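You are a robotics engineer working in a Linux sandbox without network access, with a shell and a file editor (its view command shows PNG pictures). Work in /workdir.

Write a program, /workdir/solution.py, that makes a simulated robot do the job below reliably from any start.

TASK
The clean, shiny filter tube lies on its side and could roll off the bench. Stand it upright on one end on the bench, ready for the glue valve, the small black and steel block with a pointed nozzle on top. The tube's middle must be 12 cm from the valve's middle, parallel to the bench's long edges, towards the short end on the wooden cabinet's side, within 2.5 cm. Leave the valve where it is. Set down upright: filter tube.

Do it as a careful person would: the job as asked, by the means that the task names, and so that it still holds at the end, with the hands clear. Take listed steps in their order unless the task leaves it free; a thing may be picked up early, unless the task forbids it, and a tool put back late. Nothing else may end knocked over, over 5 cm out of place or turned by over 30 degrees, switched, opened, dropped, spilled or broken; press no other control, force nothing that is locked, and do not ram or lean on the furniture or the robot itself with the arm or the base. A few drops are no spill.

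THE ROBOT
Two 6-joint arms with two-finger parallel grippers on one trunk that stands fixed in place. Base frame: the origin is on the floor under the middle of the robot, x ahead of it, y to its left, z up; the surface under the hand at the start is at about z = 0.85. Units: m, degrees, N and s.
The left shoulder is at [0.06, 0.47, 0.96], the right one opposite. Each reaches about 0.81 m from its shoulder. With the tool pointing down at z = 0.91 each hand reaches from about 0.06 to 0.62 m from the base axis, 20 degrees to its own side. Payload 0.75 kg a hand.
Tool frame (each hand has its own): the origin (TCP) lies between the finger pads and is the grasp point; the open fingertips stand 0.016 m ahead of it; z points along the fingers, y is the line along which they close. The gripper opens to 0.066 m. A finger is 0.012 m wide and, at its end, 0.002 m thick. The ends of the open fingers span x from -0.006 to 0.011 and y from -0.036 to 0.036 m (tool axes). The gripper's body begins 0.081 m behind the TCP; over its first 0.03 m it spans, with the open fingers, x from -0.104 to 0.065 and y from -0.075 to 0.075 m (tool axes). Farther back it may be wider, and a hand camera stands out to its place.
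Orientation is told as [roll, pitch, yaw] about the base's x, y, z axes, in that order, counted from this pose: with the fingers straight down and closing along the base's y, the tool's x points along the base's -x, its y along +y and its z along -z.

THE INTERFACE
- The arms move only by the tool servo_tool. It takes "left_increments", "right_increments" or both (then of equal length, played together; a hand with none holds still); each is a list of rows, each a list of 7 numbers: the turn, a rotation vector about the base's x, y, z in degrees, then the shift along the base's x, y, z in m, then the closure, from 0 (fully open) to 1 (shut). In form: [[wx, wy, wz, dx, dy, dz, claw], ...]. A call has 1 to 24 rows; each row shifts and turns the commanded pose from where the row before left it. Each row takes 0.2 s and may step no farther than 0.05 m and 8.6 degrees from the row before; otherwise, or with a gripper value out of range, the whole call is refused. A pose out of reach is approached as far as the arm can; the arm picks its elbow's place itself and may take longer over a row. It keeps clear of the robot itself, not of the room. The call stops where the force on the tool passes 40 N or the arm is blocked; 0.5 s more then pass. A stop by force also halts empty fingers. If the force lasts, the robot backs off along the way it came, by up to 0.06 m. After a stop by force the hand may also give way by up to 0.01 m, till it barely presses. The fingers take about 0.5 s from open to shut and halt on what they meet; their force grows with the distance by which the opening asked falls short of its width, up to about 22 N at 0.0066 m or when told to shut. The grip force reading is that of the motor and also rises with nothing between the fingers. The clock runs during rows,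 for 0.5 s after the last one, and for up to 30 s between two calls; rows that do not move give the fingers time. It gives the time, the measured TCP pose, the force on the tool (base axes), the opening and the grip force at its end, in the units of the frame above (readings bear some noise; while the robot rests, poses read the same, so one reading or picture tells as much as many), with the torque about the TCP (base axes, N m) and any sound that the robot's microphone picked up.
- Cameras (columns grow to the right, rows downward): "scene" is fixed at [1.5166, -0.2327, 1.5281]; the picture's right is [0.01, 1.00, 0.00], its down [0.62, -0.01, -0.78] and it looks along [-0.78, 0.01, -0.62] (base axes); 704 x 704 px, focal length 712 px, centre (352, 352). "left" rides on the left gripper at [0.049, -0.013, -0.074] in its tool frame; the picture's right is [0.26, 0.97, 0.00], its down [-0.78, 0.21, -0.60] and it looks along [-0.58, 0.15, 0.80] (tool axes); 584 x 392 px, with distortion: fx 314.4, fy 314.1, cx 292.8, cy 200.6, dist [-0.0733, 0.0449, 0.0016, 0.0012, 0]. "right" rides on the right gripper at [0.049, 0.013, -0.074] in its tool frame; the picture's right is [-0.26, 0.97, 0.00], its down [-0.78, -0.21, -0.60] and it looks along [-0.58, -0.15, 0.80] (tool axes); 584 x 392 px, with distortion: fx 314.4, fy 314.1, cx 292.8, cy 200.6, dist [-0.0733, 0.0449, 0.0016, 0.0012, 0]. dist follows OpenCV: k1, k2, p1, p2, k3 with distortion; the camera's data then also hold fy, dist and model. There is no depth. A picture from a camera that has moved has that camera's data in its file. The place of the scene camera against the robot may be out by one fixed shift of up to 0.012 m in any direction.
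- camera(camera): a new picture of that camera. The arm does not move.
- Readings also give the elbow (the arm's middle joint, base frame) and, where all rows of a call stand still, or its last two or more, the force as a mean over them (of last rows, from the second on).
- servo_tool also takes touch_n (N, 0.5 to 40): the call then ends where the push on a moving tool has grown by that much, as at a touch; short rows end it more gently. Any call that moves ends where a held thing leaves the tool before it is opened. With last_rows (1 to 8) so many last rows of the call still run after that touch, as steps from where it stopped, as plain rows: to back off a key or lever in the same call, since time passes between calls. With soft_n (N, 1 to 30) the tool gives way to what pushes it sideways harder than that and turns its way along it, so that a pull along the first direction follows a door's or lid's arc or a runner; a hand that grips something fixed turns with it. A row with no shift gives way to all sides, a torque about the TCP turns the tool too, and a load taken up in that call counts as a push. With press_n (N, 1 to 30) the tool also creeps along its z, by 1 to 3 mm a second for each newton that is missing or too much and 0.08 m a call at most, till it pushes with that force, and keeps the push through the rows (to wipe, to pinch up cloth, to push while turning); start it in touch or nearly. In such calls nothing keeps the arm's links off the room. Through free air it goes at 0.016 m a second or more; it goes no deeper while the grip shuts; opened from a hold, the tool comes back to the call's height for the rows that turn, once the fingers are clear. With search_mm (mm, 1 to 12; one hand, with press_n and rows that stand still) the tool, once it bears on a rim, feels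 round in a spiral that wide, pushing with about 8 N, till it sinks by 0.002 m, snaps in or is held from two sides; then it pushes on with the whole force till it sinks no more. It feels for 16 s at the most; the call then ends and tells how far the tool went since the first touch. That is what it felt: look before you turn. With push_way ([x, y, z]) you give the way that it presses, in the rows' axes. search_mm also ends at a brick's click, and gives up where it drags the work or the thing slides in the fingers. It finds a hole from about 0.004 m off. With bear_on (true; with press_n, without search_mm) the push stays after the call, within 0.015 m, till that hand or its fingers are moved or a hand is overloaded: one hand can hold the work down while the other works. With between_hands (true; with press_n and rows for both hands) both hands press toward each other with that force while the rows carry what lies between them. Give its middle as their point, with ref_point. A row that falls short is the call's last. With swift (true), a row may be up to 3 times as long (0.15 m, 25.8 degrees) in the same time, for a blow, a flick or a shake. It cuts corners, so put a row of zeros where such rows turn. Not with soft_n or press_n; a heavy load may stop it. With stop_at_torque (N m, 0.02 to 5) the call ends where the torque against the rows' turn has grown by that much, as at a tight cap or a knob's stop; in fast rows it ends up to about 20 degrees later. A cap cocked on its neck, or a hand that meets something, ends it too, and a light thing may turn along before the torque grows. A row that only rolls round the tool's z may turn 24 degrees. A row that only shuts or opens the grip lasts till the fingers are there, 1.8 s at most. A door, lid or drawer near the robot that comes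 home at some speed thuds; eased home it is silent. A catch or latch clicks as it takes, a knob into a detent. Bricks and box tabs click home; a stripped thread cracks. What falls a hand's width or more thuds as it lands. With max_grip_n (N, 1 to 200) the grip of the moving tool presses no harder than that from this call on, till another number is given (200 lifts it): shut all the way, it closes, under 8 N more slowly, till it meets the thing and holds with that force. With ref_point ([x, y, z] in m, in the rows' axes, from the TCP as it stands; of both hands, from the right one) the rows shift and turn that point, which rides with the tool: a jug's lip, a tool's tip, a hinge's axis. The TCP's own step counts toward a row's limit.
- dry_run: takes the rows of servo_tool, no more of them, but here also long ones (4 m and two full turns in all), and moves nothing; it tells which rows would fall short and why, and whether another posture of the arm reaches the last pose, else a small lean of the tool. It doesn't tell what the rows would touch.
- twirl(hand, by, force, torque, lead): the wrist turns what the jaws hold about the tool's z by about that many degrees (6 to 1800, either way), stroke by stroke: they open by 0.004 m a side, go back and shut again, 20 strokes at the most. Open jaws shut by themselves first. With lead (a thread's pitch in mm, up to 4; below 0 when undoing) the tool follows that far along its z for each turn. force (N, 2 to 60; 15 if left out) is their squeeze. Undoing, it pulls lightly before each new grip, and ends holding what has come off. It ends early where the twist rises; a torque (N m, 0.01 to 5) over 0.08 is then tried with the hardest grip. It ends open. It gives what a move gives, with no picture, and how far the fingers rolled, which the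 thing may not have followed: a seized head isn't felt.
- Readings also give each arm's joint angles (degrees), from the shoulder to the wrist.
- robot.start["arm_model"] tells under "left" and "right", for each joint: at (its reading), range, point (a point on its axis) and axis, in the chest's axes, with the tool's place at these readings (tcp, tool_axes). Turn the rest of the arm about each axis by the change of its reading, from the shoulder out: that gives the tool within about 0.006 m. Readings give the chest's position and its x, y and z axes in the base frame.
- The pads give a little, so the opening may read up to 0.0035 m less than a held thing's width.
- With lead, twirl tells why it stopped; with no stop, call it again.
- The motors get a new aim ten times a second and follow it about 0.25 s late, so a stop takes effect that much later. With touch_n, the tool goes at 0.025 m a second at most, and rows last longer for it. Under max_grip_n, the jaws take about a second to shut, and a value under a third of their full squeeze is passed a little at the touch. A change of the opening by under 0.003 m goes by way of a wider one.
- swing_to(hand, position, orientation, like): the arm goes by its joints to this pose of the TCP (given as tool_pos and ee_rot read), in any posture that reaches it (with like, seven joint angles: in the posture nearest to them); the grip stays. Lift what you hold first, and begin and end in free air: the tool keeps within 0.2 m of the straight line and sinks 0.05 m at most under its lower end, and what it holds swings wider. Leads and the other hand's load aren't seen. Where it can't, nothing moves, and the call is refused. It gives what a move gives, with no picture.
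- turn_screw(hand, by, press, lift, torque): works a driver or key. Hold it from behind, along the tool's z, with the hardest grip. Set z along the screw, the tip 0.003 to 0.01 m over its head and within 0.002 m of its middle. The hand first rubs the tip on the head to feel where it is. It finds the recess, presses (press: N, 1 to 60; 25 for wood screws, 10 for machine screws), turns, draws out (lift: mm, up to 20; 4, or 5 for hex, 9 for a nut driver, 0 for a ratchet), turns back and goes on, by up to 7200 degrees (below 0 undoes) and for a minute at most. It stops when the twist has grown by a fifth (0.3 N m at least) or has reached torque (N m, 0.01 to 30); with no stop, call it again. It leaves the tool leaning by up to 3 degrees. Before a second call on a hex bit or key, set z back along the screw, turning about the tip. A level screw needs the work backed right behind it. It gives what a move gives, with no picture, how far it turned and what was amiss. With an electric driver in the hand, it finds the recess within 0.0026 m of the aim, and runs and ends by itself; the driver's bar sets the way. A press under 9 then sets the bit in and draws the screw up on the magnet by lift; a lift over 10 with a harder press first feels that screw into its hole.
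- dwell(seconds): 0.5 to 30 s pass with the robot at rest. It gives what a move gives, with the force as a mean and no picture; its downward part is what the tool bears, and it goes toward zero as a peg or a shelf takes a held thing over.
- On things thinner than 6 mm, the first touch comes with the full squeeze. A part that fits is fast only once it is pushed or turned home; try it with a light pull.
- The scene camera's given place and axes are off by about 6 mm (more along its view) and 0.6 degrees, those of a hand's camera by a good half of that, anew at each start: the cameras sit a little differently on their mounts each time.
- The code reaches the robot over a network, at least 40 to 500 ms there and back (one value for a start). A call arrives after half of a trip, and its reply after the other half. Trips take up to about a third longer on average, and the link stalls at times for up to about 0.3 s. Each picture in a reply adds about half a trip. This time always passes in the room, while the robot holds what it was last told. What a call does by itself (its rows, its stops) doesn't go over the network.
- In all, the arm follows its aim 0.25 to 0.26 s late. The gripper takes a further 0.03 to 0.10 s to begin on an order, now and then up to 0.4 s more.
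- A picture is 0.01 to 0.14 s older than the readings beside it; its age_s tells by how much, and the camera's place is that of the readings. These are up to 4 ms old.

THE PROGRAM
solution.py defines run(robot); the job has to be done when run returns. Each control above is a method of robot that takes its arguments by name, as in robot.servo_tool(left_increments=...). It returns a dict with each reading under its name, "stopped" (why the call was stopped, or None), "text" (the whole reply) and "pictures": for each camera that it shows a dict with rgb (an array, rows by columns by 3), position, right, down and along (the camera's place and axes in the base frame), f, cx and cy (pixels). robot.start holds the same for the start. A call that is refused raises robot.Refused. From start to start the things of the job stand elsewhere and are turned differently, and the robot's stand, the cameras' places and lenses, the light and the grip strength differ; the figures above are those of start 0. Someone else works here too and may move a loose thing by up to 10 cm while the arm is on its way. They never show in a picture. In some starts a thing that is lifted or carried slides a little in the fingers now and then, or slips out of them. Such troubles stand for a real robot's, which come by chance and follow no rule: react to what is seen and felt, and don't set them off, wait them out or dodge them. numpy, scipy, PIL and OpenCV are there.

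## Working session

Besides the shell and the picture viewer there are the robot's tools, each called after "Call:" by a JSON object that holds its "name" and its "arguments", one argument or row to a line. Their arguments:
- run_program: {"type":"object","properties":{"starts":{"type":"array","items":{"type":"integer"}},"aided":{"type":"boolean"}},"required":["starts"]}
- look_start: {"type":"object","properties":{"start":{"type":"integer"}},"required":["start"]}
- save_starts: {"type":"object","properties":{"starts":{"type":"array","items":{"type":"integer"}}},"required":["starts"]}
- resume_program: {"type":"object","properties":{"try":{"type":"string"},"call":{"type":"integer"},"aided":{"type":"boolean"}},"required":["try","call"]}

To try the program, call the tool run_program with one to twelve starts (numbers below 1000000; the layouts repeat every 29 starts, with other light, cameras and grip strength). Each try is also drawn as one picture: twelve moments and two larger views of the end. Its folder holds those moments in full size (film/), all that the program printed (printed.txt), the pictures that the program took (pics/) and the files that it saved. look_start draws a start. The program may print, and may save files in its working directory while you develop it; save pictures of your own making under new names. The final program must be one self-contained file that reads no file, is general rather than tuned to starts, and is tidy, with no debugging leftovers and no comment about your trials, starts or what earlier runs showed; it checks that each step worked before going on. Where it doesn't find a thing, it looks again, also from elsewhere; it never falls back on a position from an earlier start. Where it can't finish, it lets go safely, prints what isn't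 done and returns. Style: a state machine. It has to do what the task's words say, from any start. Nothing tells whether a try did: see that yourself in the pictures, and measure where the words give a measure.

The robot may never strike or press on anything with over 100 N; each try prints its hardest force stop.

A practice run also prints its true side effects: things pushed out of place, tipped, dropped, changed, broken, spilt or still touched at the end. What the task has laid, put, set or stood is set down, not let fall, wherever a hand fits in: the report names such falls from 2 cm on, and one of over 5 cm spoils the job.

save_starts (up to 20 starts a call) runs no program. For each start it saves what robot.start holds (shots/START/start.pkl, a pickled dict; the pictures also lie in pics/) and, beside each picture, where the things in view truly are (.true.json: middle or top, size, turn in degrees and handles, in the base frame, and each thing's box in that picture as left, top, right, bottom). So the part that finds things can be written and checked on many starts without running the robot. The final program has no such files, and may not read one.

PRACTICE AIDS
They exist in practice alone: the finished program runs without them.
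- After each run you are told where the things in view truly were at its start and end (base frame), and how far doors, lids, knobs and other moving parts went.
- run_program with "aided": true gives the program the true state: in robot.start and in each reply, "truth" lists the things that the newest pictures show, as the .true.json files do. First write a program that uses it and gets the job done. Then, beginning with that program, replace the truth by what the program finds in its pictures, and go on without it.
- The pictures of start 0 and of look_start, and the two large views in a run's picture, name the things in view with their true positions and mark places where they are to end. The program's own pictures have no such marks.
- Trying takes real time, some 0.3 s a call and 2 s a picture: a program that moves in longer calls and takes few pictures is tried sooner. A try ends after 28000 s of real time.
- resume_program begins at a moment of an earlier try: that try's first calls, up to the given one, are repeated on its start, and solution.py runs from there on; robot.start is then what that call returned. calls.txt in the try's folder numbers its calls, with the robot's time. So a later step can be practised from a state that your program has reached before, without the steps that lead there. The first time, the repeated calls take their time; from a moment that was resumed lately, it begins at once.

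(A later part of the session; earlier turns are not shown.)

```bash
cd /workdir; cat src/00_head.py src/10_see.py
```

```text
"""Stand the clean filter tube upright beside the glue valve.

The tube is gripped at a slant, so that about half a turn of the wrist brings it upright.
A hand camera guides the grip and watches the tube in the fingers on its way; the scene camera
checks place and lean before the fingers open. Where the tube cannot be stood at the goal as it
is held, it is first set down where an arm can grip it better.
"""
import contextlib
import enum
import functools
import itertools
from collections import namedtuple

import cv2
import numpy as np
from scipy.spatial.transform import Rotation

BENCH_Z = 0.85
WORK_AREA = ((0.28, 0.76), (-0.45, 0.45))
TUBE_LENGTH, TUBE_RADIUS, BORE_RADIUS = 0.114, 0.0145, 0.0105
VALVE_HEIGHT, VALVE_RADIUS, VALVE_GLINT_HEIGHT = 0.102, 0.03, 0.066
VALVE_BASE_HEIGHT, VALVE_BASE_RADIUS = 0.032, 0.021
CABINET_HEIGHT = 0.37
GOAL_DISTANCE = 0.12

UP = np.array([0.0, 0.0, 1.0])
CIRCLE = np.linspace(0, 2 * np.pi, 16, endpoint=False)
TOOL_DOWN = np.diag([-1.0, 1.0, -1.0])
TOOL_AHEAD = np.array([[0.0, 0.0, 1.0], [0.0, 1.0, 0.0], [-1.0, 0.0, 0.0]])

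Pose = namedtuple("Pose", "point axes")
Tube = namedtuple("Tube", "middle axis")
Post = namedtuple("Post", "place radius height")


# ---------------------------------------------------------------- geometry

def norm(v):
    return np.linalg.norm(v, axis=-1)


def unit(v):
    return v / np.maximum(norm(v), 1e-9)[..., None]


def flat(v):
    return v * np.array([1.0, 1.0, 0.0])


def heading(degrees):
    a = np.radians(degrees)
    return np.stack([np.cos(a), np.sin(a), np.zeros_like(a)], -1)


def bearing(v):
    return np.degrees(np.arctan2(v[1], v[0]))


def angle_between_lines(a, b):
    return np.degrees(np.arccos(np.clip(np.abs(np.sum(a * b, -1)), 0.0, 1.0)))


def turn(axis, degrees):
    c, s = np.cos(np.radians(degrees)), np.sin(np.radians(degrees))
    return np.array({"x": [[1, 0, 0], [0, c, -s], [0, s, c]],
                     "y": [[c, 0, s], [0, 1, 0], [-s, 0, c]],
                     "z": [[c, -s, 0], [s, c, 0], [0, 0, 1]]}[axis])


def rest_height(axis):
    """Height of the tube's middle when its lowest point is on the bench."""
    rise = np.minimum(np.abs(axis[..., 2]), 1.0)
    return BENCH_Z + rise * TUBE_LENGTH / 2 + np.sqrt(1 - rise ** 2) * TUBE_RADIUS


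def resting(place, axis):
    return Tube(flat(place) + UP * rest_height(axis)[..., None], axis)


def is_standing(tube):
    return abs(tube.axis[2]) > 0.7


# ---------------------------------------------------------------- seeing

def blur(image, sigma):
    return cv2.GaussianBlur(image, (0, 0), sigma)


class View:
    """A picture as maps of brightness, redness and speckle, with the camera's geometry."""

    def __init__(self, picture):
        self.position = np.array(picture["position"], float)
        self.axes = np.array([picture[k] for k in ("right", "down", "along")], float)
        self.focal = np.array([picture["f"], picture.get("fy", picture["f"])])
        self.centre = np.array([picture["cx"], picture["cy"]])
        self.dist = picture.get("dist", np.zeros(5))
        rgb = picture["rgb"].astype(np.float32)
        self.size = np.array(rgb.shape[1::-1])

        pixels, inside = self.project(bench_grid(0.02))
        u, v = pixels[inside].astype(int).T if inside.sum() > 20 else np.indices(self.size)[:, ::8, ::8].reshape(2, -1)
        grey = rgb.mean(2)
        lit = grey[v, u] > 0.5 * np.percentile(grey[v, u], 80)
        u, v = u[lit], v[lit]
        light = np.log(blur(grey, 0.6) / np.median(grey[v, u]) + 0.05)
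        red = blur(np.log(rgb[..., 0] + 6) - np.log(rgb[..., 1] + 6), 0.7)
        red -= np.median(red[v, u])
        self.grey = np.uint8(grey)
        self.wood = cv2.morphologyEx(np.uint8((red > 0.13) & (light > -0.7)), cv2.MORPH_OPEN, np.ones((9, 9)))
        red = np.clip(red, -0.1, 0.14) * np.clip((light + 1.2) / 0.4, 0, 1)
        speckle = self._speckle(np.log(np.exp(light) + 0.5))
        speckle = np.clip(np.log(speckle / np.median(speckle[v, u]) + 1e-3), 0.0, 2.2)
        self.maps = np.dstack([light, red, speckle]).astype(np.float32)

    @staticmethod
    def _speckle(image):
        """Contrast in the direction that has least of it: high on holes, low on streaks and edges."""
        gy, gx = np.gradient(image)
        xx, xy, yy = (blur(a, 1.4) for a in (gx * gx, gx * gy, gy * gy))
        return np.sqrt(np.maximum((xx + yy) / 2 - np.hypot((xx - yy) / 2, xy), 1e-10))

    def hide(self, mask):
        """Count these pixels as covered, as the robot's black parts are."""
        self.maps[mask > 0] = (-2.0, 0.0, 0.0)

    def level_blacks(self):
        """Take the contrast out of black parts, so that no spot on the gripper passes for the tube's bore."""
        self.maps[..., 0] = np.maximum(self.maps[..., 0], -1.3)

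    def hide_valve(self, valve):
        shape = Cylinders(valve[None] + UP * 0.04, UP[None], 0.08, VALVE_BASE_RADIUS, self.position)
        pixels, seen = self.project(shape.outline(2, 8)[0])
        if seen.any():
            self.hide(cv2.fillConvexPoly(np.zeros_like(self.wood), np.int32(pixels), 1))

    def to_bench(self, pixels):
        """Where the rays through pixels of an undistorted picture meet the bench's plane."""
        rays = np.append((pixels - self.centre) / self.focal, np.ones((len(pixels), 1)), 1) @ self.axes
        return self.position + rays * (BENCH_Z - self.position[2]) / np.minimum(rays[:, 2:], -1e-3)

    def project(self, points):
        """Pixels of points, and whether they fall in the picture."""
        local = (points - self.position) @ self.axes.T
        xy = local[..., :2] / np.maximum(local[..., 2:], 1e-3)
        r2 = np.minimum(np.sum(xy * xy, -1, keepdims=True), 2.0)
        pixels = xy * (1 + self.dist[0] * r2 + self.dist[1] * r2 * r2) * self.focal + self.centre
        return pixels, self.contains(pixels) & (local[..., 2] > 0.01)

    def contains(self, pixels):
        return np.all((pixels >= 2) & (pixels < self.size - 2), -1)

    def sample(self, pixels):
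        """Brightness, redness and speckle at an array of pixels."""
        grid = np.clip(pixels, -9, 9999).astype(np.float32).reshape(len(pixels), -1, 2)
        values = cv2.remap(self.maps, grid, None, cv2.INTER_LINEAR, borderMode=cv2.BORDER_REPLICATE)
        return np.moveaxis(values.reshape(pixels.shape[:-1] + (3,)), -1, 0)

    def across(self, outline, reach):
        """The maps just inside and just outside closed outlines, and which points are in the picture."""
        pixels, seen = self.project(outline)
        along = unit(np.roll(pixels, -1, 1) - np.roll(pixels, 1, 1))
        outward = np.stack([along[..., 1], -along[..., 0]], -1)
        outward *= np.sign(np.sum(outward * (pixels - pixels.mean(1, keepdims=True)), (1, 2)))[:, None, None]
        width = np.maximum(reach * self.focal[0] / norm(outline - self.position), 2.0)[..., None]
        inner, outer = (sum(self.sample(pixels + side * k * width * outward) for k in (0.35, 1.0)) / 2
                        for side in (-1, 1))
        return inner, outer, seen


def bench_grid(step, area=WORK_AREA):
    x, y = np.meshgrid(*(np.arange(low, high, step) for low, high in area))
    return np.stack([x.ravel(), y.ravel(), np.full(x.size, BENCH_Z)], -1)


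class Cylinders:
    """A batch of equal cylinders as seen from an eye."""

    def __init__(self, middle, axis, length, radius, eye):
        height = np.sum((eye - middle) * axis, -1, keepdims=True)
        aside = eye - middle - height * axis
        self.middle, self.radius, self.half = middle, radius, length / 2
        self.axis = axis * np.where(height < 0, -1, 1)
        self.facing = (np.abs(height[:, 0]) - self.half) / norm(eye - middle - self.half * self.axis)
        self.front = unit(aside)
        self.side = np.cross(self.axis, self.front)
        self.tangent = np.arccos(np.minimum(radius / np.maximum(norm(aside), 1e-6), 0.9))[:, None]

    def points(self, along, angle, radius):
        """Points `along` half lengths towards the eye's end and `angle` round from the eye's side."""
        along, angle = np.broadcast_arrays(np.atleast_2d(along), np.atleast_2d(angle))
        return (self.middle[:, None] + (along * self.half)[..., None] * self.axis[:, None]
                + radius * (np.cos(angle)[..., None] * self.front[:, None]
                            + np.sin(angle)[..., None] * self.side[:, None]))

    def outline(self, per_side, per_end):
        """The silhouette: one side, the near end, the other side, the far end."""
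        line, arc = np.linspace(-0.9, 0.9, per_side), (np.arange(per_end) + 0.5) / per_end
        t = self.tangent
        near = np.where(self.facing[:, None] > 0, t + arc * 2 * (np.pi - t), t - arc * 2 * t)
        parts = ((line, t), (1.0, near), (-line, -t), (-1.0, arc * 2 * t - t))
        return np.concatenate([self.points(along, angle, self.radius) for along, angle in parts], 1)


def bore_score(view, shape, reach):
    """How well the tubes' near ends match a dark bore in a bright rim."""
    inner, outer, seen = view.across(shape.points(1.0, CIRCLE, BORE_RADIUS), min(reach ** 1.7, 0.3) * TUBE_RADIUS)
    return np.where(seen, np.tanh((outer[0] - inner[0]) / 1.2), 0.0).mean(1)


def tube_score(view, middle, axis, reach):
    """How well tubes at these poses explain the picture, from about 0 to 1."""
    shape = Cylinders(middle, axis, TUBE_LENGTH, TUBE_RADIUS, view.position)
    inner, outer, seen = view.across(shape.outline(10, 6), reach * TUBE_RADIUS)
    edge = 0.55 * np.tanh((inner[1] - outer[1]) / 0.05) + 0.45 * np.tanh(inner[2] - outer[2])
    edge = np.where(seen & (outer[0] > -1.2), edge, 0.15).mean(1)

    pixels, seen = view.project(shape.points(np.tile(np.linspace(-0.8, 0.7, 7), 2),
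                                             np.repeat([-0.4, 0.4], 7) * shape.tangent, TUBE_RADIUS))
    light, _, speckle = view.sample(pixels)
    skin = np.where(seen & (light > -1.0), np.tanh(speckle - 0.6), 0.0).mean(1)
    return 0.7 * edge + 0.3 * skin + 0.5 * np.clip(shape.facing * 1.5, 0, 1) * (bore_score(view, shape, reach) - 0.3)


def end_on_score(view, middle, axis, reach):
    """The same for tubes that point at the camera, so that the far opening shows through the near one."""
    shape = Cylinders(middle, axis, TUBE_LENGTH, TUBE_RADIUS, view.position)
    rim = shape.points(-1.0, CIRCLE, BORE_RADIUS)
    rays = view.position - rim
    entry = rim + rays * TUBE_LENGTH / np.maximum(np.sum(rays * shape.axis[:, None], -1, keepdims=True), 1e-3)
    shows = norm(entry - shape.points(1.0, 0.0, 0.0)) < 0.85 * BORE_RADIUS
    inner, outer, _ = view.across(rim, reach * BORE_RADIUS)
    ring = np.maximum(inner[0], view.sample(view.project(rim)[0])[0])
    opening = np.where(shows, np.tanh((ring - outer[0]) / 0.5) - 0.3, 0.0).mean(1)
    return 0.8 * bore_score(view, shape, reach) + 0.4 * opening - 0.04


def valve_score(view, place, axis, reach):
    """How well valves at these places explain the picture: a lone black block under a lighter one."""
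    shape = Cylinders(flat(place) + UP * (BENCH_Z + VALVE_BASE_HEIGHT / 2), axis,
                      VALVE_BASE_HEIGHT, VALVE_BASE_RADIUS, view.position)
    inner, outer, seen = view.across(shape.outline(5, 8), reach * VALVE_BASE_RADIUS * 0.7)
    edge = np.where(seen, np.tanh(outer[0] - inner[0]), 0.0)
    edge = np.delete(edge, np.s_[5:13], 1).mean(1)

    def darkness(points):
        pixels, seen = view.project(points)
        return np.where(seen, np.clip(-view.sample(pixels)[0] / 0.6 - 0.9, 0, 1), 0.3)

    base = darkness(shape.points(np.repeat([-0.5, 0.4], 4), np.tile([-0.9, -0.5, 0.5, 0.9], 2), 0.017)).mean(1)
    top = darkness(shape.points(np.array([3.5, 4.5, 5.5]), 0.0, 0.0)).mean(1)
    beside = darkness(shape.points(0.0, np.linspace(-2.3, 2.3, 24), 0.06))
    beside = np.sort(beside, 1)[:, -4:].mean(1)
    pixels, _ = view.project(shape.points(np.array([2.8, 3.2, 3.6]), 0.0, 0.0))
    glint = np.tanh(view.sample(pixels)[2]).mean(1)
    return 0.5 * edge + 0.55 * base + 0.25 * glint - 0.3 * top - 0.25 * beside - 0.2


def refine(score, places, axes, spread, wobble, rounds=12):
    """Climb from the best pairs of places and axes by random steps that narrow round by round.

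    A place is x, y and the height of the thing's lowest point; `spread` and `wobble` say
    how far place and axis are varied in each direction.
    """
    random = np.random.default_rng(0)
    place, axis = np.repeat(places, len(axes), 0), np.tile(axes, (len(places), 1))
    for stage in range(rounds):
        reach = max(0.75 * 0.82 ** stage, 0.2)
        values = np.concatenate([score(place[i:i + 3000], axis[i:i + 3000], reach)
                                 for i in range(0, len(place), 3000)])
        best = np.argsort(-values)[:max(40 - 6 * stage, 8)]
        if stage == rounds - 1:
            return place[best[0]], axis[best[0]], float(values[best[0]])
        parents = np.concatenate([best, random.choice(best, 500)])
        scale = 0.75 ** stage * (np.arange(len(parents)) >= len(best))[:, None]
        place = place[parents] + random.normal(size=(len(parents), 3)) * scale * spread
        axis = unit(axis[parents] + random.normal(size=(len(parents), 3)) * scale * wobble)


def speckled_places(view, height):
    """The places of the work area that look most speckled at a height over the bench."""
    places = bench_grid(0.007)
    pixels, seen = view.project(places + UP * height)
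    u, v = pixels[seen].astype(int).T
    return places[seen][np.argsort(-blur(view.maps[..., 2], 3.0)[v, u])[:1200]]


def find_tube(view, valve):
    """Search the work area for the tube, standing or lying. Gives the tube and its score."""
    def score(place, axis, reach):
        on_valve = valve is not None and norm(flat(place - valve.place)) < valve.radius + TUBE_RADIUS
        return tube_score(view, resting(place, axis).middle, axis, reach) - on_valve

    def search(axes, wobble):
        places = speckled_places(view, rest_height(axes[0]) - BENCH_Z)
        if not len(places):
            return None, 0.0
        place, axis, value = refine(score, places, axes, (0.004, 0.004, 0), wobble)
        return resting(place, axis), value

    view.hide(view.wood)
    standing = search(UP[None], 0)
    if valve is not None:
        view.hide_valve(valve.place)
    lying = search(heading(np.arange(0, 180, 15.0)), (0.1, 0.1, 0))
    return max(standing, lying, key=lambda found: found[1])


def centre_on_collar(view, place):
    """Correct a valve's place by the middle of the glints on and round its steel collar."""
    point = place + UP * VALVE_GLINT_HEIGHT
    steps = np.linspace(-0.025, 0.025, 26)
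    patch = steps[:, None, None] * view.axes[1] + steps[:, None] * view.axes[0]
    for _ in range(6):
        light = np.exp(view.sample(view.project(point + patch)[0])[0])
        glints = np.hypot(*np.gradient(light)) * (cv2.erode(light, np.ones((5, 5))) > 0.35)
        weights = glints * np.exp(-(norm(patch) / 0.014) ** 2) + 1e-9
        point = point + np.tensordot(weights, patch) / weights.sum()
    ray = point - view.position
    change = flat(point - place + ray * (BENCH_Z + VALVE_GLINT_HEIGHT - point[2]) / ray[2])
    return place + change if norm(change) < 0.015 else place


def find_valve(view):
    """Search the work area for the valve. Gives its place on the bench and its score."""
    places = bench_grid(0.007)
    places = places[view.project(places)[1]]
    if not len(places):
        return None, 0.0
    place, _, value = refine(functools.partial(valve_score, view), places, UP[None], (0.004, 0.004, 0), 0, rounds=9)
    return centre_on_collar(view, place), value


def around(point, radius, step):
    """Places on the bench within a radius of a point."""
    places = bench_grid(step, [(c - radius, c + radius) for c in point[:2]])
    return places[norm(flat(places - point)) <= radius]


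def fit_near_hand(view, guess, radius):
    """Fit a resting tube near a guess in a hand camera, whose own height and lean are uncertain."""
    def middle(place, axis):
        return resting(place, axis).middle + UP * (place[..., 2:] - BENCH_Z)

    def score(place, axis, reach):
        lean = angle_between_lines(axis, UP) - (0 if is_standing(guess) else 90)
        doubt = 0.03 * ((place[:, 2] - BENCH_Z) / 0.025) ** 2 + 0.03 * (lean / 7) ** 2
        return tube_score(view, middle(place, axis), axis, reach) - doubt

    axes = UP[None] if is_standing(guess) else heading(bearing(guess.axis) + np.arange(0, 180, 15.0))
    places = around(guess.middle, radius, 0.008)
    places = np.concatenate([places + UP * rise for rise in (-0.012, 0, 0.012)])
    place, axis, value = refine(score, places, axes, 0.005, 0.08, rounds=16)
    return Tube(middle(place, axis), axis), value


def fit_in_fingers(view, pose, expected):
    """Fit the held tube in its own hand's camera. It passes between the pads; gives it in the tool's frame."""
    def score(top, axis, reach):
        middle = top + axis * TUBE_LENGTH / 2
        doubt = (0.05 * (norm(np.cross(middle - 0.005 * UP, axis)) / 0.01) ** 2 + 0.05 * (axis[:, 1] / 0.05) ** 2
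                 + (norm(middle) / 0.085) ** 8 + 0.04 * np.tanh((angle_between_lines(axis, expected.axis) / 12) ** 2))
        middle, axis = pose.point + middle @ pose.axes.T, axis @ pose.axes.T
        side_on = np.clip(norm(np.cross(view.position - middle, axis)) / TUBE_RADIUS - 1.2, 0, 1)
        return (side_on * tube_score(view, middle, axis, reach)
                + (1 - side_on) * end_on_score(view, middle, axis, reach) - doubt)

    axes = np.array([turn("y", -slant)[:, 2] for slant in range(-60, 120, 6)])
    tops = np.array([(x, 0, z) for x in np.arange(-0.05, 0.07, 0.005) for z in np.arange(-0.06, 0.02, 0.005)])
    top, axis, value = refine(score, tops, axes, (0.003, 0.0015, 0.003), (0.1, 0.03, 0.1), rounds=14)
    return Tube((top + axis * TUBE_LENGTH / 2) * (1, 0, 1), unit(axis * (1, 0, 1))), value


def fit_on_foot(view, expected):
    """Fit a tube that stands about as expected, with its bright rim up. The axes point to the foot."""
    def score(place, axis, reach):
        middle = resting(place, axis).middle
        rim = Cylinders(middle, axis, TUBE_LENGTH, TUBE_RADIUS, view.position).points(
            1.0, CIRCLE, (BORE_RADIUS + TUBE_RADIUS) / 2)
        shine = np.tanh(view.sample(view.project(rim)[0])[0]).mean(1)
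        doubt = (0.02 * (angle_between_lines(axis, expected.axis) / 12) ** 2
                 + (norm(flat(place - expected.middle)) / 0.1) ** 4)
        return tube_score(view, middle, axis, reach) + 0.15 * shine - doubt

    axes = unit(expected.axis + np.array([[x, y, 0] for x in (-0.15, 0, 0.15) for y in (-0.15, 0, 0.15)]))
    view.hide(view.wood)
    view.level_blacks()
    places = around(expected.middle, 0.06, 0.005)
    place, axis, value = refine(score, places, axes, (0.004, 0.004, 0), (0.1, 0.1, 0), rounds=14)
    return resting(place, axis), value


def find_cabinet(view):
    """The wooden cabinet's footprint: the places over which a whole upright line looks like wood."""
    places = bench_grid(0.01, ((0.4, 1.3), (-1.0, 1.0)))
    pixels, seen = view.project(places[:, None] + UP * np.linspace(0.01, CABINET_HEIGHT - 0.01, 8)[:, None])
    wood = cv2.morphologyEx(view.wood, cv2.MORPH_CLOSE, np.ones((15, 15)))
    count, labels, stats, _ = cv2.connectedComponentsWithStats(wood)
    if count < 2:
        return None
    rows, columns = np.nonzero(labels == 1 + np.argmax(stats[1:, cv2.CC_STAT_AREA]))
    wood = cv2.fillConvexPoly(np.zeros_like(wood), cv2.convexHull(np.int32(np.c_[columns, rows])), 1)
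    u, v = np.moveaxis(np.where(seen[..., None], pixels, 0).astype(int), -1, 0)
    footprint = places[np.all((wood[v, u] > 0) | ~seen, 1) & seen[:, -1] & (seen.sum(1) >= 4)]
    return footprint if len(footprint) > 20 else None


def find_long_edge(view):
    """The direction of the bench's long edges, which run across the robot's front.

    The bench's edges and those of the furniture on it are all along or square to it.
    """
    lines = cv2.createLineSegmentDetector().detect(view.grey)[0].reshape(-1, 2, 2)
    lines = lines[norm(lines[:, 1] - lines[:, 0]) > 40]
    weights = norm(lines[:, 1] - lines[:, 0]) ** 2
    spans = view.to_bench(lines[:, 1]) - view.to_bench(lines[:, 0])
    turns = np.arange(-30, 30, 0.2)
    misses = (bearing(spans.T) - turns[:, None] + 45) % 90 - 45
    return heading(90 + turns[np.argmax(np.exp(-(misses / 1.5) ** 2) @ weights)])
```

```bash
cd /workdir; cat src/20_arm.py src/30_plan.py
```

```text
# ---------------------------------------------------------------- moving

class Mishap(Exception):
    """A step did not work out."""


WRIST_REACH = 0.596
HAND_POINTS = np.array([(x, side * y, z) for side in (-1, 1) for x, y, z in (
    (0.003, 0.036, 0.016), (0.0, 0.045, -0.04), (0.065, 0.03, -0.07), (0.035, 0.075, -0.081),
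    (-0.035, 0.075, -0.081), (-0.035, 0.075, -0.111), (-0.035, 0.025, -0.081), (-0.07, 0.035, -0.081),
    (-0.104, 0.035, -0.081), (-0.115, 0.035, -0.14), (0.04, 0.04, -0.15), (-0.04, 0.04, -0.2))])


def body_points(pose, hold=None):
    """Points on the outside of the hand, and under the tube that it holds."""
    points = pose.point + HAND_POINTS @ pose.axes.T
    if hold is None:
        return points
    tube = carried(pose, hold)
    spine = tube.middle + np.linspace(-0.5, 0.5, 4)[:, None] * TUBE_LENGTH * tube.axis
    return np.concatenate([points, spine - UP * TUBE_RADIUS * norm(flat(tube.axis))])


def carried(pose, hold):
    """Where a held tube is; `hold` is the tube in the tool's frame."""
    return Tube(pose.point + pose.axes @ hold.middle, pose.axes @ hold.axis)


def shifted(pose, shift):
    return Pose(pose.point + shift, pose.axes)


def backed_off(pose, offset):
    return shifted(pose, pose.axes @ offset)


def lifts_along(poses, posts, hold):
    """How far each pose of a path must be raised to clear the bench and the posts, with gentle ramps."""
    points = np.array([body_points(pose, hold) for pose in poses])
    floor = np.full(points.shape[:2], BENCH_Z + (0.055 if hold is None else 0.025))
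    for post in posts:
        beside = np.maximum(norm(flat(points - post.place)) - post.radius - 0.025, 0)
        floor = np.maximum(floor, BENCH_Z + post.height + 0.03 - 5 * beside)
    needed = np.max(floor - points[..., 2], 1)
    apart = np.abs(np.arange(len(poses)) - np.arange(len(poses))[:, None])
    return np.maximum(np.max(needed - 0.008 * apart, 1), 0)


def spin_between(start, end):
    return Rotation.from_matrix(end.axes @ start.axes.T).as_rotvec(degrees=True)


class Linkage:
    """The kinematics of one arm. Its angles are swing, lean, dip, twist, bend and roll."""

    def __init__(self, model, chest):
        points = np.array(model["point"])
        self.shoulder = points[1] + chest
        self.upper, self.fore, self.hand = norm(np.diff([*points[1::2], model["tcp"]], axis=0))

    def pose_at(self, angles):
        swing, lean, dip, twist, bend, roll = angles
        plane = turn("z", swing)
        forearm = plane @ turn("y", dip)
        wrist = self.shoulder + plane @ turn("y", lean)[:, 2] * self.upper + forearm[:, 0] * self.fore
        axes = forearm @ turn("x", twist) @ turn("y", bend) @ turn("x", roll) @ TOOL_AHEAD
        return Pose(wrist + axes[:, 2] * self.hand, axes)

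    def to_wrist(self, pose):
        return pose.point - pose.axes[:, 2] * self.hand - self.shoulder

    def within_reach(self, pose):
        """The pose, drawn level towards the shoulder if it is too far."""
        wrist = self.to_wrist(pose)
        excess = norm(flat(wrist)) - np.sqrt(WRIST_REACH ** 2 - wrist[2] ** 2)
        return shifted(pose, -max(excess, 0) * unit(flat(wrist)))

    def angles_for(self, pose):
        wrist = self.to_wrist(pose)
        reach = norm(wrist)
        swing, rise = bearing(wrist), np.degrees(np.arcsin(wrist[2] / reach))
        at_shoulder, at_wrist = (np.degrees(np.arccos(min((a * a + reach ** 2 - b * b) / (2 * a * reach), 1)))
                                 for a, b in ((self.upper, self.fore), (self.fore, self.upper)))
        dip = at_wrist - rise
        hand = (turn("z", swing) @ turn("y", dip)).T @ pose.axes @ TOOL_AHEAD.T
        return np.array([swing, 90 - rise - at_shoulder, dip, bearing((-hand[2, 0], hand[1, 0])),
                         np.degrees(np.arccos(np.clip(hand[0, 0], -1, 1))), bearing((hand[0, 2], hand[0, 1]))])

    def strain(self, poses):
        """How near a short stretch of poses comes to the arm's limits: 0 at ease, infinite beyond them."""
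        reach = max(norm(self.to_wrist(pose)) for pose in poses)
        if reach > WRIST_REACH:
            return np.inf
        angles = np.array([self.angles_for(pose) for pose in poses])
        bend, roll = angles[:, 4], np.abs(angles[:, [3, 5]]).max()
        if bend.min() < 17 or bend.max() > 118 or roll > 168 or np.ptp(angles, axis=0).max() > 50:
            return np.inf
        return np.sum(np.maximum([(reach - 0.55) / 0.03, (32 - bend.min()) / 11, (roll - 150) / 18], 0) ** 2)


class Arm:
    """One arm of the robot. Every move is counted from the pose that was last measured."""

    def __init__(self, robot, name):
        self.robot, self.name = robot, name
        self.reading = robot.start
        self.linkage = Linkage(robot.start["arm_model"][name], robot.start["chest position"])
        self.closure = 0.0
        inward = -np.sign(self.linkage.shoulder[1])
        self.home = Pose(self.linkage.shoulder + 0.2 * heading(30 * inward) + 0.11 * UP,
                         turn("z", 30 * inward) @ TOOL_DOWN)

    def read(self, key):
        return np.array(self.reading[f"{self.name}_{key}"])

    @property
    def pose(self):
        axes = Rotation.from_euler("xyz", self.read("ee_rot"), degrees=True).as_matrix() @ TOOL_DOWN
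        return Pose(self.read("tool_pos"), axes)

    @property
    def holds_tube(self):
        return self.closure == 1.0 and abs(self.read("gripper_width") - 2 * TUBE_RADIUS) < 0.007

    @property
    def is_home(self):
        return norm(self.pose.point - self.home.point) < 0.04

    def look(self):
        return View(self.robot.camera(camera=self.name)["pictures"][self.name])

    def send(self, steps):
        """Run steps of (turn, shift)."""
        rows = [[*map(float, spin), *map(float, shift), self.closure] for spin, shift in steps]
        for first in range(0, len(rows), 24):
            self.reading = self.robot.servo_tool(**{f"{self.name}_increments": rows[first:first + 24]})
            if self.reading["stopped"]:
                raise Mishap(f"the {self.name} arm was stopped: {self.reading['stopped']}")
            if self.closure == 1.0 and not self.holds_tube:
                raise Mishap("the tube is not in the fingers")

    def nudge(self, shift):
        self.send([(np.zeros(3), shift)])

    def set_fingers(self, closure):
        self.closure = closure
        self.send([(np.zeros(3), np.zeros(3))] * 2)

    def follow(self, poses):
        steps = []
        for start, end in zip([self.pose] + poses, poses):
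            spin, shift = spin_between(start, end), end.point - start.point
            count = int(max(norm(spin) / 7.5, norm(shift) / 0.03)) + 1
            steps += [(spin / count, shift / count)] * count
        self.send(steps)

    def move(self, target, tolerance=0.008, or_above=False):
        """Go straight to a pose, and make up for what the soft joints fall short."""
        def aim():
            return shifted(target, UP * max(self.pose.point[2] - target.point[2], 0)) if or_above else target

        def is_there(distance, degrees):
            miss = norm((aim().point - self.pose.point) * (1, 1, 0.5))
            return miss < distance and norm(spin_between(self.pose, target)) < degrees

        for _ in range(4):
            if is_there(tolerance, 2.5):
                return
            self.follow([aim()])
        if not is_there(0.02, 8):
            raise Mishap(f"the {self.name} arm did not reach its aim")

    def path_to(self, target, posts, hold=None):
        """Poses that lead to a target joint by joint, raised where the bench or a post would be too near."""
        start, end = (self.linkage.angles_for(pose) for pose in (self.pose, target))
        count = int(np.abs(end - start).max() / 5) + 2
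        poses = [self.linkage.pose_at(angles) for angles in np.linspace(start, end, count)]
        for _ in range(2):
            poses = [self.linkage.within_reach(shifted(pose, UP * lift))
                     for pose, lift in zip(poses, lifts_along(poses, posts, hold))]
        return poses + [target]

    def travel(self, target, posts):
        """Take the empty hand to a pose."""
        path = self.path_to(target, posts)
        self.move(path[0], 0.005, or_above=True)
        self.follow(path[1:])
        self.move(target, 0.012, or_above=True)

    def touch_down(self, farthest):
        """Sink in small steps till the bench bears the hand or its load, then take the push off again.

        Friction stalls the joints too, so a stall counts only once the hand has been sinking freely
        and the force has grown beyond what it was then.
        """
        step, friction, wound = 0.004, None, 0.0
        heights = [self.pose.point[2]] * 3
        while heights[0] - heights[-1] < farthest and wound < 0.07:
            self.nudge(-UP * step)
            heights.append(self.pose.point[2])
            force = self.read("wrist_force")[2]
            wound = max(wound + step - (heights[-2] - heights[-1]), 0.0)
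            if friction is None and heights[-3] - heights[-1] > 1.6 * step:
                friction = max(force, 5.0)
            stalled = friction is not None and heights[-4] - heights[-1] < 0.7 * step
            if force > (friction or 6.0) + (3.3 if stalled else 7.0):
                self.nudge(UP * min(wound + 0.003, 0.018))
                return
        raise Mishap("the bench was not felt")


# ---------------------------------------------------------------- planning

FAR_LOOK, NEAR_LOOK = np.array([0.025, 0.0, -0.095]), np.array([0.01, 0.0, -0.053])
GRIP_DEPTH, GRIP_OFFSET, END_OFFSET = 0.005, 0.018, 0.038
STANDING_SLANTS, STEEP_SLANTS, SIDE_TILTS = (45, 52, 60), (70, 80, 90), (0, 14, -14, 26, -26)
RELAY_AREA, RELAY_COST = ((0.39, 0.52), (-0.09, 0.1)), 3.0

Way = namedtuple("Way", "cost arm hold tube approach")
NO_WAY = Way(np.inf, None, None, None, None)


def cheapest(ways):
    return min(ways, key=lambda way: way.cost, default=NO_WAY)


def slanted_hold(slant, offset=GRIP_OFFSET):
    """The tube in the tool's frame, gripped above its middle; its axis points to its foot."""
    axis = turn("y", -slant)[:, 2]
    return Tube(GRIP_DEPTH * UP + offset * axis, axis)


def hand_pose(way):
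    """The hand's pose when it holds the tube of a way, coming at it along the way's approach."""
    def frame(axis, approach):
        across = unit(np.cross(axis, approach))
        return np.column_stack([axis, across, np.cross(across, axis)])

    axes = frame(way.tube.axis, way.approach) @ frame(way.hold.axis, UP).T
    return Pose(way.tube.middle - axes @ way.hold.middle, axes)


class Planner:
    """Chooses arm, grip and place by a cost of strain, nearness to things and blocked sight."""

    def __init__(self, arms, valve, goal, cabinet, eye):
        self.arms, self.valve, self.goal, self.eye = arms, valve, goal, eye
        self.cabinet = cabinet.min(0), cabinet.max(0)
        self.angles = {arm: arm.linkage.angles_for(arm.pose) for arm in arms}
        self.standing = [self.best_way(arm, slanted_hold(slant), goal)
                         for arm in arms for slant in STANDING_SLANTS]

    def cost(self, way):
        pose = hand_pose(way)
        poses = (pose, backed_off(pose, FAR_LOOK))
        strain = way.arm.linkage.strain(poses)
        if strain == np.inf:
            return strain
        hand = body_points(pose)
        points = np.concatenate([body_points(poses[1]), body_points(pose, way.hold)])
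        gaps = np.hypot(np.maximum(norm(flat(points - self.valve.place)) - self.valve.radius, 0),
                        np.maximum(points[:, 2] - BENCH_Z - self.valve.height, 0))
        headroom = hand[np.abs(HAND_POINTS[:, 2]) > 0.05, 2].min() - BENCH_Z
        if gaps[:2 * len(hand)].min() < 0.008 or headroom < 0.012:
            return np.inf
        to_cabinet = norm(flat(points - np.clip(points, *self.cabinet))).min()
        nearness = [(0.06 - gaps.min()) / 0.022, (0.045 - headroom) / 0.025, (0.04 - to_cabinet) / 0.03]
        travel = np.abs(way.arm.linkage.angles_for(pose) - self.angles[way.arm]).max()
        return (strain + np.sum(np.maximum(nearness, 0) ** 2) + 3.0 * self.hidden_share(way.tube, hand)
                + 0.002 * travel)

    def hidden_share(self, tube, hand):
        """How much of the tube and the valve the hand's body hides from the scene camera."""
        sights = np.array([*(tube.middle + tube.axis * k * TUBE_LENGTH for k in (-0.4, 0, 0.2, 0.45)),
                           self.valve.place + UP * 0.02])
        offsets = hand[np.abs(HAND_POINTS[:, 2]) > 0.05] - sights[:, None]
        rays = unit(self.eye - sights)[:, None]
        beside = norm(offsets - np.maximum(np.sum(offsets * rays, -1, keepdims=True), 0) * rays).min(1)
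        return np.mean(np.clip((0.04 - beside) / 0.02, 0, 1))

    def best_way(self, arm, hold, tube, tilt=0):
        """The best way for an arm to have a resting tube in a given hold, to take it or to leave it."""
        if is_standing(tube):
            outward = bearing(tube.middle - arm.linkage.shoulder)
            widest = 70 if hold.axis[2] < 0.8 else 180
            ways = [Way(0, arm, hold, Tube(tube.middle, -UP), heading(outward + aside))
                    for aside in range(-widest, widest + 1, 10)]
        else:
            axis = unit(flat(tube.axis))
            approach = Rotation.from_rotvec(tilt * axis, degrees=True).apply(-UP)
            ways = [Way(0, arm, hold, Tube(tube.middle, end * axis), approach) for end in (1, -1)]
        return cheapest(way._replace(cost=self.cost(way)) for way in ways)

    def direct_grip(self, tube):
        """The best grip from which the same arm can stand the tube at the goal."""
        grips = ((self.best_way(end.arm, end.hold, tube), end) for end in self.standing if end.cost < np.inf)
        return cheapest(grip._replace(cost=grip.cost + end.cost) for grip, end in grips)

    def relay_places(self):
        """Good places to lay, or else stand, the tube on its way, with the cost of going on from there."""
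        tubes = [resting(place, axis) for place in bench_grid(0.03, RELAY_AREA)
                 for axis in (*heading(np.arange(-75, 91, 15.0)), UP)]
        places = [(RELAY_COST * (1 + is_standing(tube)) + self.direct_grip(tube).cost, tube) for tube in tubes]
        return sorted((place for place in places if place[0] < np.inf), key=lambda place: place[0])

    def destination(self, arm, hold, start):
        """Where to take a held tube from `start`: upright to the goal, else to a relay place."""
        best = self.best_way(arm, hold, self.goal)
        for onward, tube in self.relay_places if best.cost > RELAY_COST else ():
            if onward >= best.cost:
                break
            way = self.best_way(arm, hold, tube)
            best = cheapest([best, way._replace(cost=way.cost + onward + 2 * norm(flat(tube.middle - start)))])
        return best

    def grip(self, tube):
        """The best way to pick the tube up, counting what has to follow.

        Grips near its end, or tilted to its side, are less firm and are kept for tubes that are hard to reach.
        """
        best = self.direct_grip(tube)
        for tilt, offset, arm, slant in itertools.product(SIDE_TILTS, (GRIP_OFFSET, END_OFFSET), self.arms,
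                                                          STANDING_SLANTS + STEEP_SLANTS):
            grip = self.best_way(arm, slanted_hold(slant, offset), tube, tilt)
            cost = grip.cost + 0.01 * abs(slant - 52) + 0.35 * abs(tilt) + 4.0 * (offset == END_OFFSET)
            if cost + RELAY_COST < best.cost:
                onward = self.destination(arm, grip.hold, tube.middle)
                best = cheapest([best, grip._replace(cost=cost + onward.cost)])
        return best
```

```bash
cd /workdir; cat src/40_job.py
```

```text
# ---------------------------------------------------------------- the job

TUBE_SURE, TUBE_LIKELY, HOLD_LIKELY, VALVE_SURE = 0.5, 0.4, 0.33, 0.63
AIM_TOLERANCE, DONE_TOLERANCE, LEAN_TOLERANCE = 0.009, 0.015, 5.0
MAX_APPROACHES, MAX_MISHAPS, MAX_CORRECTIONS = 40, 24, 5
POSES_PER_LEG = 12

State = enum.Enum("State", "SURVEY SEARCH PLAN APPROACH ALIGN GRIP CARRY SET_DOWN INSPECT RELEASE "
                           "RECOVER GIVE_UP END")


def same_tube(a, b, distance, degrees):
    return norm(flat(a.middle - b.middle)) < distance and angle_between_lines(a.axis, b.axis) < degrees


def valve_in(views):
    """The valve that one of the views shows clearly, as placed by the first view that agrees; or None."""
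    sightings = [find_valve(view) for view in views]
    best, score = max(sightings, key=lambda sighting: sighting[1])
    if score < VALVE_SURE:
        return None
    place = next(place for place, _ in sightings if place is not None and norm(place - best) < 0.06)
    return Post(place, VALVE_RADIUS, VALVE_HEIGHT)


class Job:
    """The state machine: each state is the method of its name and returns the next state.

    Places are kept in the frame of the arms' readings; `shift` brings the scene camera into it.
    """

    def __init__(self, robot):
        self.robot = robot
        self.arms = [Arm(robot, name) for name in ("left", "right")]
        self.shift = np.zeros(3)
        self.eye = self.valve = self.cabinet = self.long_edge = self.tube = self.way = self.last_hold = None
        self.approaches = self.mishaps = self.corrections = 0
        self.empty_places = []
        self.trouble = ""

    def run(self):
        state = State.SURVEY
        while state is not State.END:
            try:
                state = getattr(self, state.name.lower())()
            except (Mishap, self.robot.Refused) as mishap:
                self.trouble = str(mishap)
                self.mishaps += 1
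                state = State.RECOVER if self.mishaps < MAX_MISHAPS else State.GIVE_UP

    # What is known of the bench

    def look_at_scene(self):
        view = View(self.robot.camera(camera="scene")["pictures"]["scene"])
        view.position += self.shift
        self.eye = view.position
        if self.long_edge is None:
            self.long_edge = find_long_edge(view)
        if self.cabinet is None:
            self.cabinet = find_cabinet(view)
        place, score = find_valve(view)
        if score > VALVE_SURE and (self.valve is None or norm(place - self.valve.place) < 0.15):
            self.valve = Post(place, VALVE_RADIUS, VALVE_HEIGHT)
        return view

    def look_for_tube(self):
        view = self.look_at_scene()
        return find_tube(view, self.valve)

    def calibrate(self, by_arm, by_scene):
        """Move the scene camera's frame so that it sees a place where the arm has it."""
        change = flat(by_arm - by_scene)
        if norm(self.shift + change) < 0.08:
            self.shift += change
            self.valve = self.valve._replace(place=self.valve.place + change)

    def goal(self):
        side = np.sign((self.cabinet.mean(0) - self.valve.place) @ self.long_edge)
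        return resting(self.valve.place + side * GOAL_DISTANCE * self.long_edge, UP)

    def miss(self, tube):
        return norm(flat(tube.middle - self.goal().middle))

    def planner(self):
        return Planner(self.arms, self.valve, self.goal(), self.cabinet, self.eye)

    def posts(self):
        """What an empty hand has to keep clear of."""
        posts = [] if self.valve is None else [self.valve]
        if self.tube is not None and is_standing(self.tube):
            posts.append(Post(self.tube.middle, 0.02, TUBE_LENGTH))
        return posts

    # Moves that several states share

    def park(self, arms):
        for arm in arms:
            if not arm.is_home:
                arm.travel(arm.home, self.posts())

    def let_go(self, arm):
        """Open the fingers, by halves so that the tube can settle, and draw the hand off it."""
        if arm.closure > 0:
            arm.set_fingers(0.45)
            arm.set_fingers(0.0)
        if arm.pose.point[2] < BENCH_Z + 0.15:
            start = arm.pose
            arm.move(shifted(start, 0.025 * UP), or_above=True)
            clear = shifted(backed_off(start, FAR_LOOK), 0.015 * UP)
            arm.move(arm.linkage.within_reach(clear), 0.012, or_above=True)

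    def look_by_hand(self, radius):
        """The tube as the working hand's camera sees it, or None."""
        tube, score = fit_near_hand(self.way.arm.look(), self.tube, radius)
        if score < TUBE_LIKELY:
            return None
        return Tube(tube.middle, UP if is_standing(tube) else unit(flat(tube.axis)))

    def check_hold(self):
        """The held tube in the tool's frame, as the hand's camera sees it. A slide is noted and reported."""
        arm, before = self.way.arm, self.last_hold
        hold, score = fit_in_fingers(arm.look(), arm.pose, before)
        if score < HOLD_LIKELY:
            return self.way.hold
        if angle_between_lines(hold.axis, before.axis) > 10 or norm(hold.middle - before.middle) > 0.02:
            self.last_hold = hold
            self.way = self.way._replace(hold=hold)
            raise Mishap("the tube slid in the fingers")
        return hold

    def look_at_foot(self, hold):
        """The held, standing tube as the scene camera sees it, or None. A steep hand hides its top."""
        if np.degrees(np.arcsin(-hold.axis[0])) < 35:
            return None
        expected = carried(self.way.arm.pose, hold)
        tube, score = fit_on_foot(self.look_at_scene(), expected)
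        return tube if score > TUBE_LIKELY and angle_between_lines(tube.axis, expected.axis) < 13 else None

    def aim_at(self, tube):
        """Keep the planned grip, but on the tube as last seen."""
        self.tube = tube
        self.way = self.way._replace(tube=Tube(tube.middle, tube.axis * np.sign(tube.axis @ self.way.tube.axis)))

    # States

    def survey(self):
        """Find tube, valve and cabinet in the scene camera, and see whether the job is done."""
        tube, score = self.look_for_tube()
        if score < TUBE_SURE or self.valve is None or self.cabinet is None:
            return State.SEARCH
        self.tube = tube
        if not is_standing(tube) or self.miss(tube) > DONE_TOLERANCE:
            return State.PLAN
        if not all(arm.is_home for arm in self.arms):
            self.park(self.arms)
            return State.SURVEY
        print(f"Done: the filter tube stands {self.miss(tube) * 1000:.0f} mm from its place beside the valve.")
        return State.END

    def search(self):
        """Clear the scene camera's sight; if that does not help, look over the bench with the hands."""
        if not all(arm.is_home for arm in self.arms):
            self.park(self.arms)
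            return State.SURVEY
        views = [self.look_at_scene()]
        for arm in self.arms:
            for aside in (0.5, 0.15):
                place = [0.31 + 0.03 * (self.mishaps % 3), aside * arm.linkage.shoulder[1], BENCH_Z + 0.2]
                arm.travel(Pose(np.array(place), turn("y", -22) @ TOOL_DOWN), self.posts())
                views.append(arm.look())
            self.park([arm])
        if self.valve is None:
            self.valve = valve_in(views)
        sightings = [find_tube(view, self.valve) for view in views]
        sightings[1:] = sorted(sightings[1:], key=lambda sighting: -sighting[1])
        tubes = [tube for tube, score in sightings if score > TUBE_LIKELY
                 and all(norm(tube.middle - place) > 0.04 for place in self.empty_places)]
        missing = [name for name, thing in (("filter tube", tubes or None), ("glue valve", self.valve),
                                            ("cabinet", self.cabinet)) if thing is None]
        if missing:
            raise Mishap("not found: " + ", ".join(missing))
        self.tube = tubes[0]
        return State.PLAN

    def plan(self):
        """Choose the arm and its grip, and move the other arm out of the way."""
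        self.approaches += 1
        if self.approaches > MAX_APPROACHES:
            self.trouble = "the tube could not be gripped and placed in many attempts"
            return State.GIVE_UP
        way = self.planner().grip(self.tube)
        if way.cost == np.inf:
            raise Mishap("the tube or its place is out of reach")
        self.way = way
        self.park(arm for arm in self.arms if arm is not way.arm)
        return State.APPROACH

    def approach(self):
        """Look at the tube from a hand's length off, and match the two cameras on it."""
        lookout = backed_off(hand_pose(self.way), FAR_LOOK)
        self.way.arm.travel(lookout, self.posts())
        self.way.arm.move(lookout)
        tube = self.look_by_hand(0.13)
        if tube is None:
            self.empty_places.append(self.tube.middle)
            return State.SURVEY
        self.empty_places.clear()
        in_scene, score = self.look_for_tube()
        if score > TUBE_SURE and same_tube(tube, in_scene, 0.06, 12):
            self.calibrate(tube.middle, in_scene.middle)
        as_planned = same_tube(tube, self.tube, 0.02, 8)
        self.aim_at(tube)
        return State.ALIGN if as_planned else State.PLAN

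    def align(self):
        """Come close and look again; go on only if the tube has kept still."""
        arm = self.way.arm
        arm.move(backed_off(hand_pose(self.way), NEAR_LOOK))
        tube = self.look_by_hand(0.05)
        if tube is not None and same_tube(tube, self.tube, 0.016, 7):
            self.aim_at(tube)
            return State.GRIP
        arm.move(backed_off(hand_pose(self.way), FAR_LOOK))
        self.tube = tube or self.tube
        return State.PLAN

    def grip(self):
        """Bring the fingers round the tube, down to the bench if it lies, and shut them.

        A tilted hand narrows its fingers first, so that the lower one lets it sink far enough.
        """
        arm, pose = self.way.arm, hand_pose(self.way)
        if is_standing(self.tube):
            arm.move(pose, 0.004)
        else:
            arm.move(shifted(pose, 0.018 * UP), 0.004)
            if angle_between_lines(self.way.approach, UP) > 5:
                arm.set_fingers(0.35)
            arm.touch_down(0.045)
        arm.set_fingers(1.0)
        self.last_hold, self.corrections = self.way.hold, 0
        return State.CARRY

    def carry(self):
        """Take the tube, low over the bench, to just above where it is to be left, and watch it on the way."""
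        arm, hold = self.way.arm, self.way.hold
        way = self.planner().destination(arm, hold, carried(arm.pose, hold).middle)
        if way.cost == np.inf:
            arm.touch_down(0.2)
            return State.RELEASE
        self.way = way
        above = shifted(hand_pose(way), 0.022 * UP)
        path = arm.path_to(above, [self.valve], hold)
        arm.move(path[0], 0.005, or_above=True)
        for first in range(1, len(path), POSES_PER_LEG):
            self.check_hold()
            arm.follow(path[first:first + POSES_PER_LEG])
        arm.move(above, 0.004, or_above=True)
        self.check_hold()
        return State.SET_DOWN

    def set_down(self):
        """Lower the tube till the bench bears it."""
        arm = self.way.arm
        arm.touch_down(arm.pose.point[2] - hand_pose(self.way).point[2] + 0.05)
        self.tube = self.way.tube
        return State.INSPECT if is_standing(self.tube) else State.RELEASE

    def inspect(self):
        """Check place and lean of the tube while it is still held; set it down anew if they are off."""
        is_relay = self.miss(self.way.tube) > DONE_TOLERANCE
        pose, hold = self.way.arm.pose, self.check_hold()
        by_hand, by_scene = carried(pose, hold), self.look_at_foot(hold)
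        axis, miss = by_hand.axis, 0.0
        if by_scene is not None:
            axis = unit(by_hand.axis + by_scene.axis)
            miss = self.miss(resting(by_scene.middle + axis * TUBE_LENGTH / 2, UP))
        placed = is_relay or miss < (1.0 + 0.2 * self.corrections) * AIM_TOLERANCE
        if placed and angle_between_lines(axis, UP) < LEAN_TOLERANCE or self.corrections == MAX_CORRECTIONS:
            return State.RELEASE
        self.corrections += 1
        self.way = self.way._replace(hold=Tube(hold.middle, pose.axes.T @ axis))
        if by_scene is not None:
            self.calibrate(by_hand.middle, by_scene.middle)
        return State.CARRY

    def release(self):
        """Let go and clear the bench for a look at the result."""
        self.let_go(self.way.arm)
        self.park(self.arms)
        return State.SURVEY

    def recover(self):
        """After a mishap, go on with a tube that is still held; else start afresh."""
        if any(arm.holds_tube for arm in self.arms):
            return State.CARRY
        for arm in self.arms:
            self.let_go(arm)
        return State.SURVEY

    def give_up(self):
        """Put down what is held, draw the hands back and say what is left undone."""
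        for arm in self.arms:
            if arm.holds_tube:
                with contextlib.suppress(Mishap, self.robot.Refused):
                    arm.touch_down(0.2)
            with contextlib.suppress(Mishap, self.robot.Refused):
                self.let_go(arm)
                self.park([arm])
        print(f"Not done: the filter tube is not known to stand at its place beside the valve ({self.trouble}).")
        return State.END


def run(robot):
    Job(robot).run()
```

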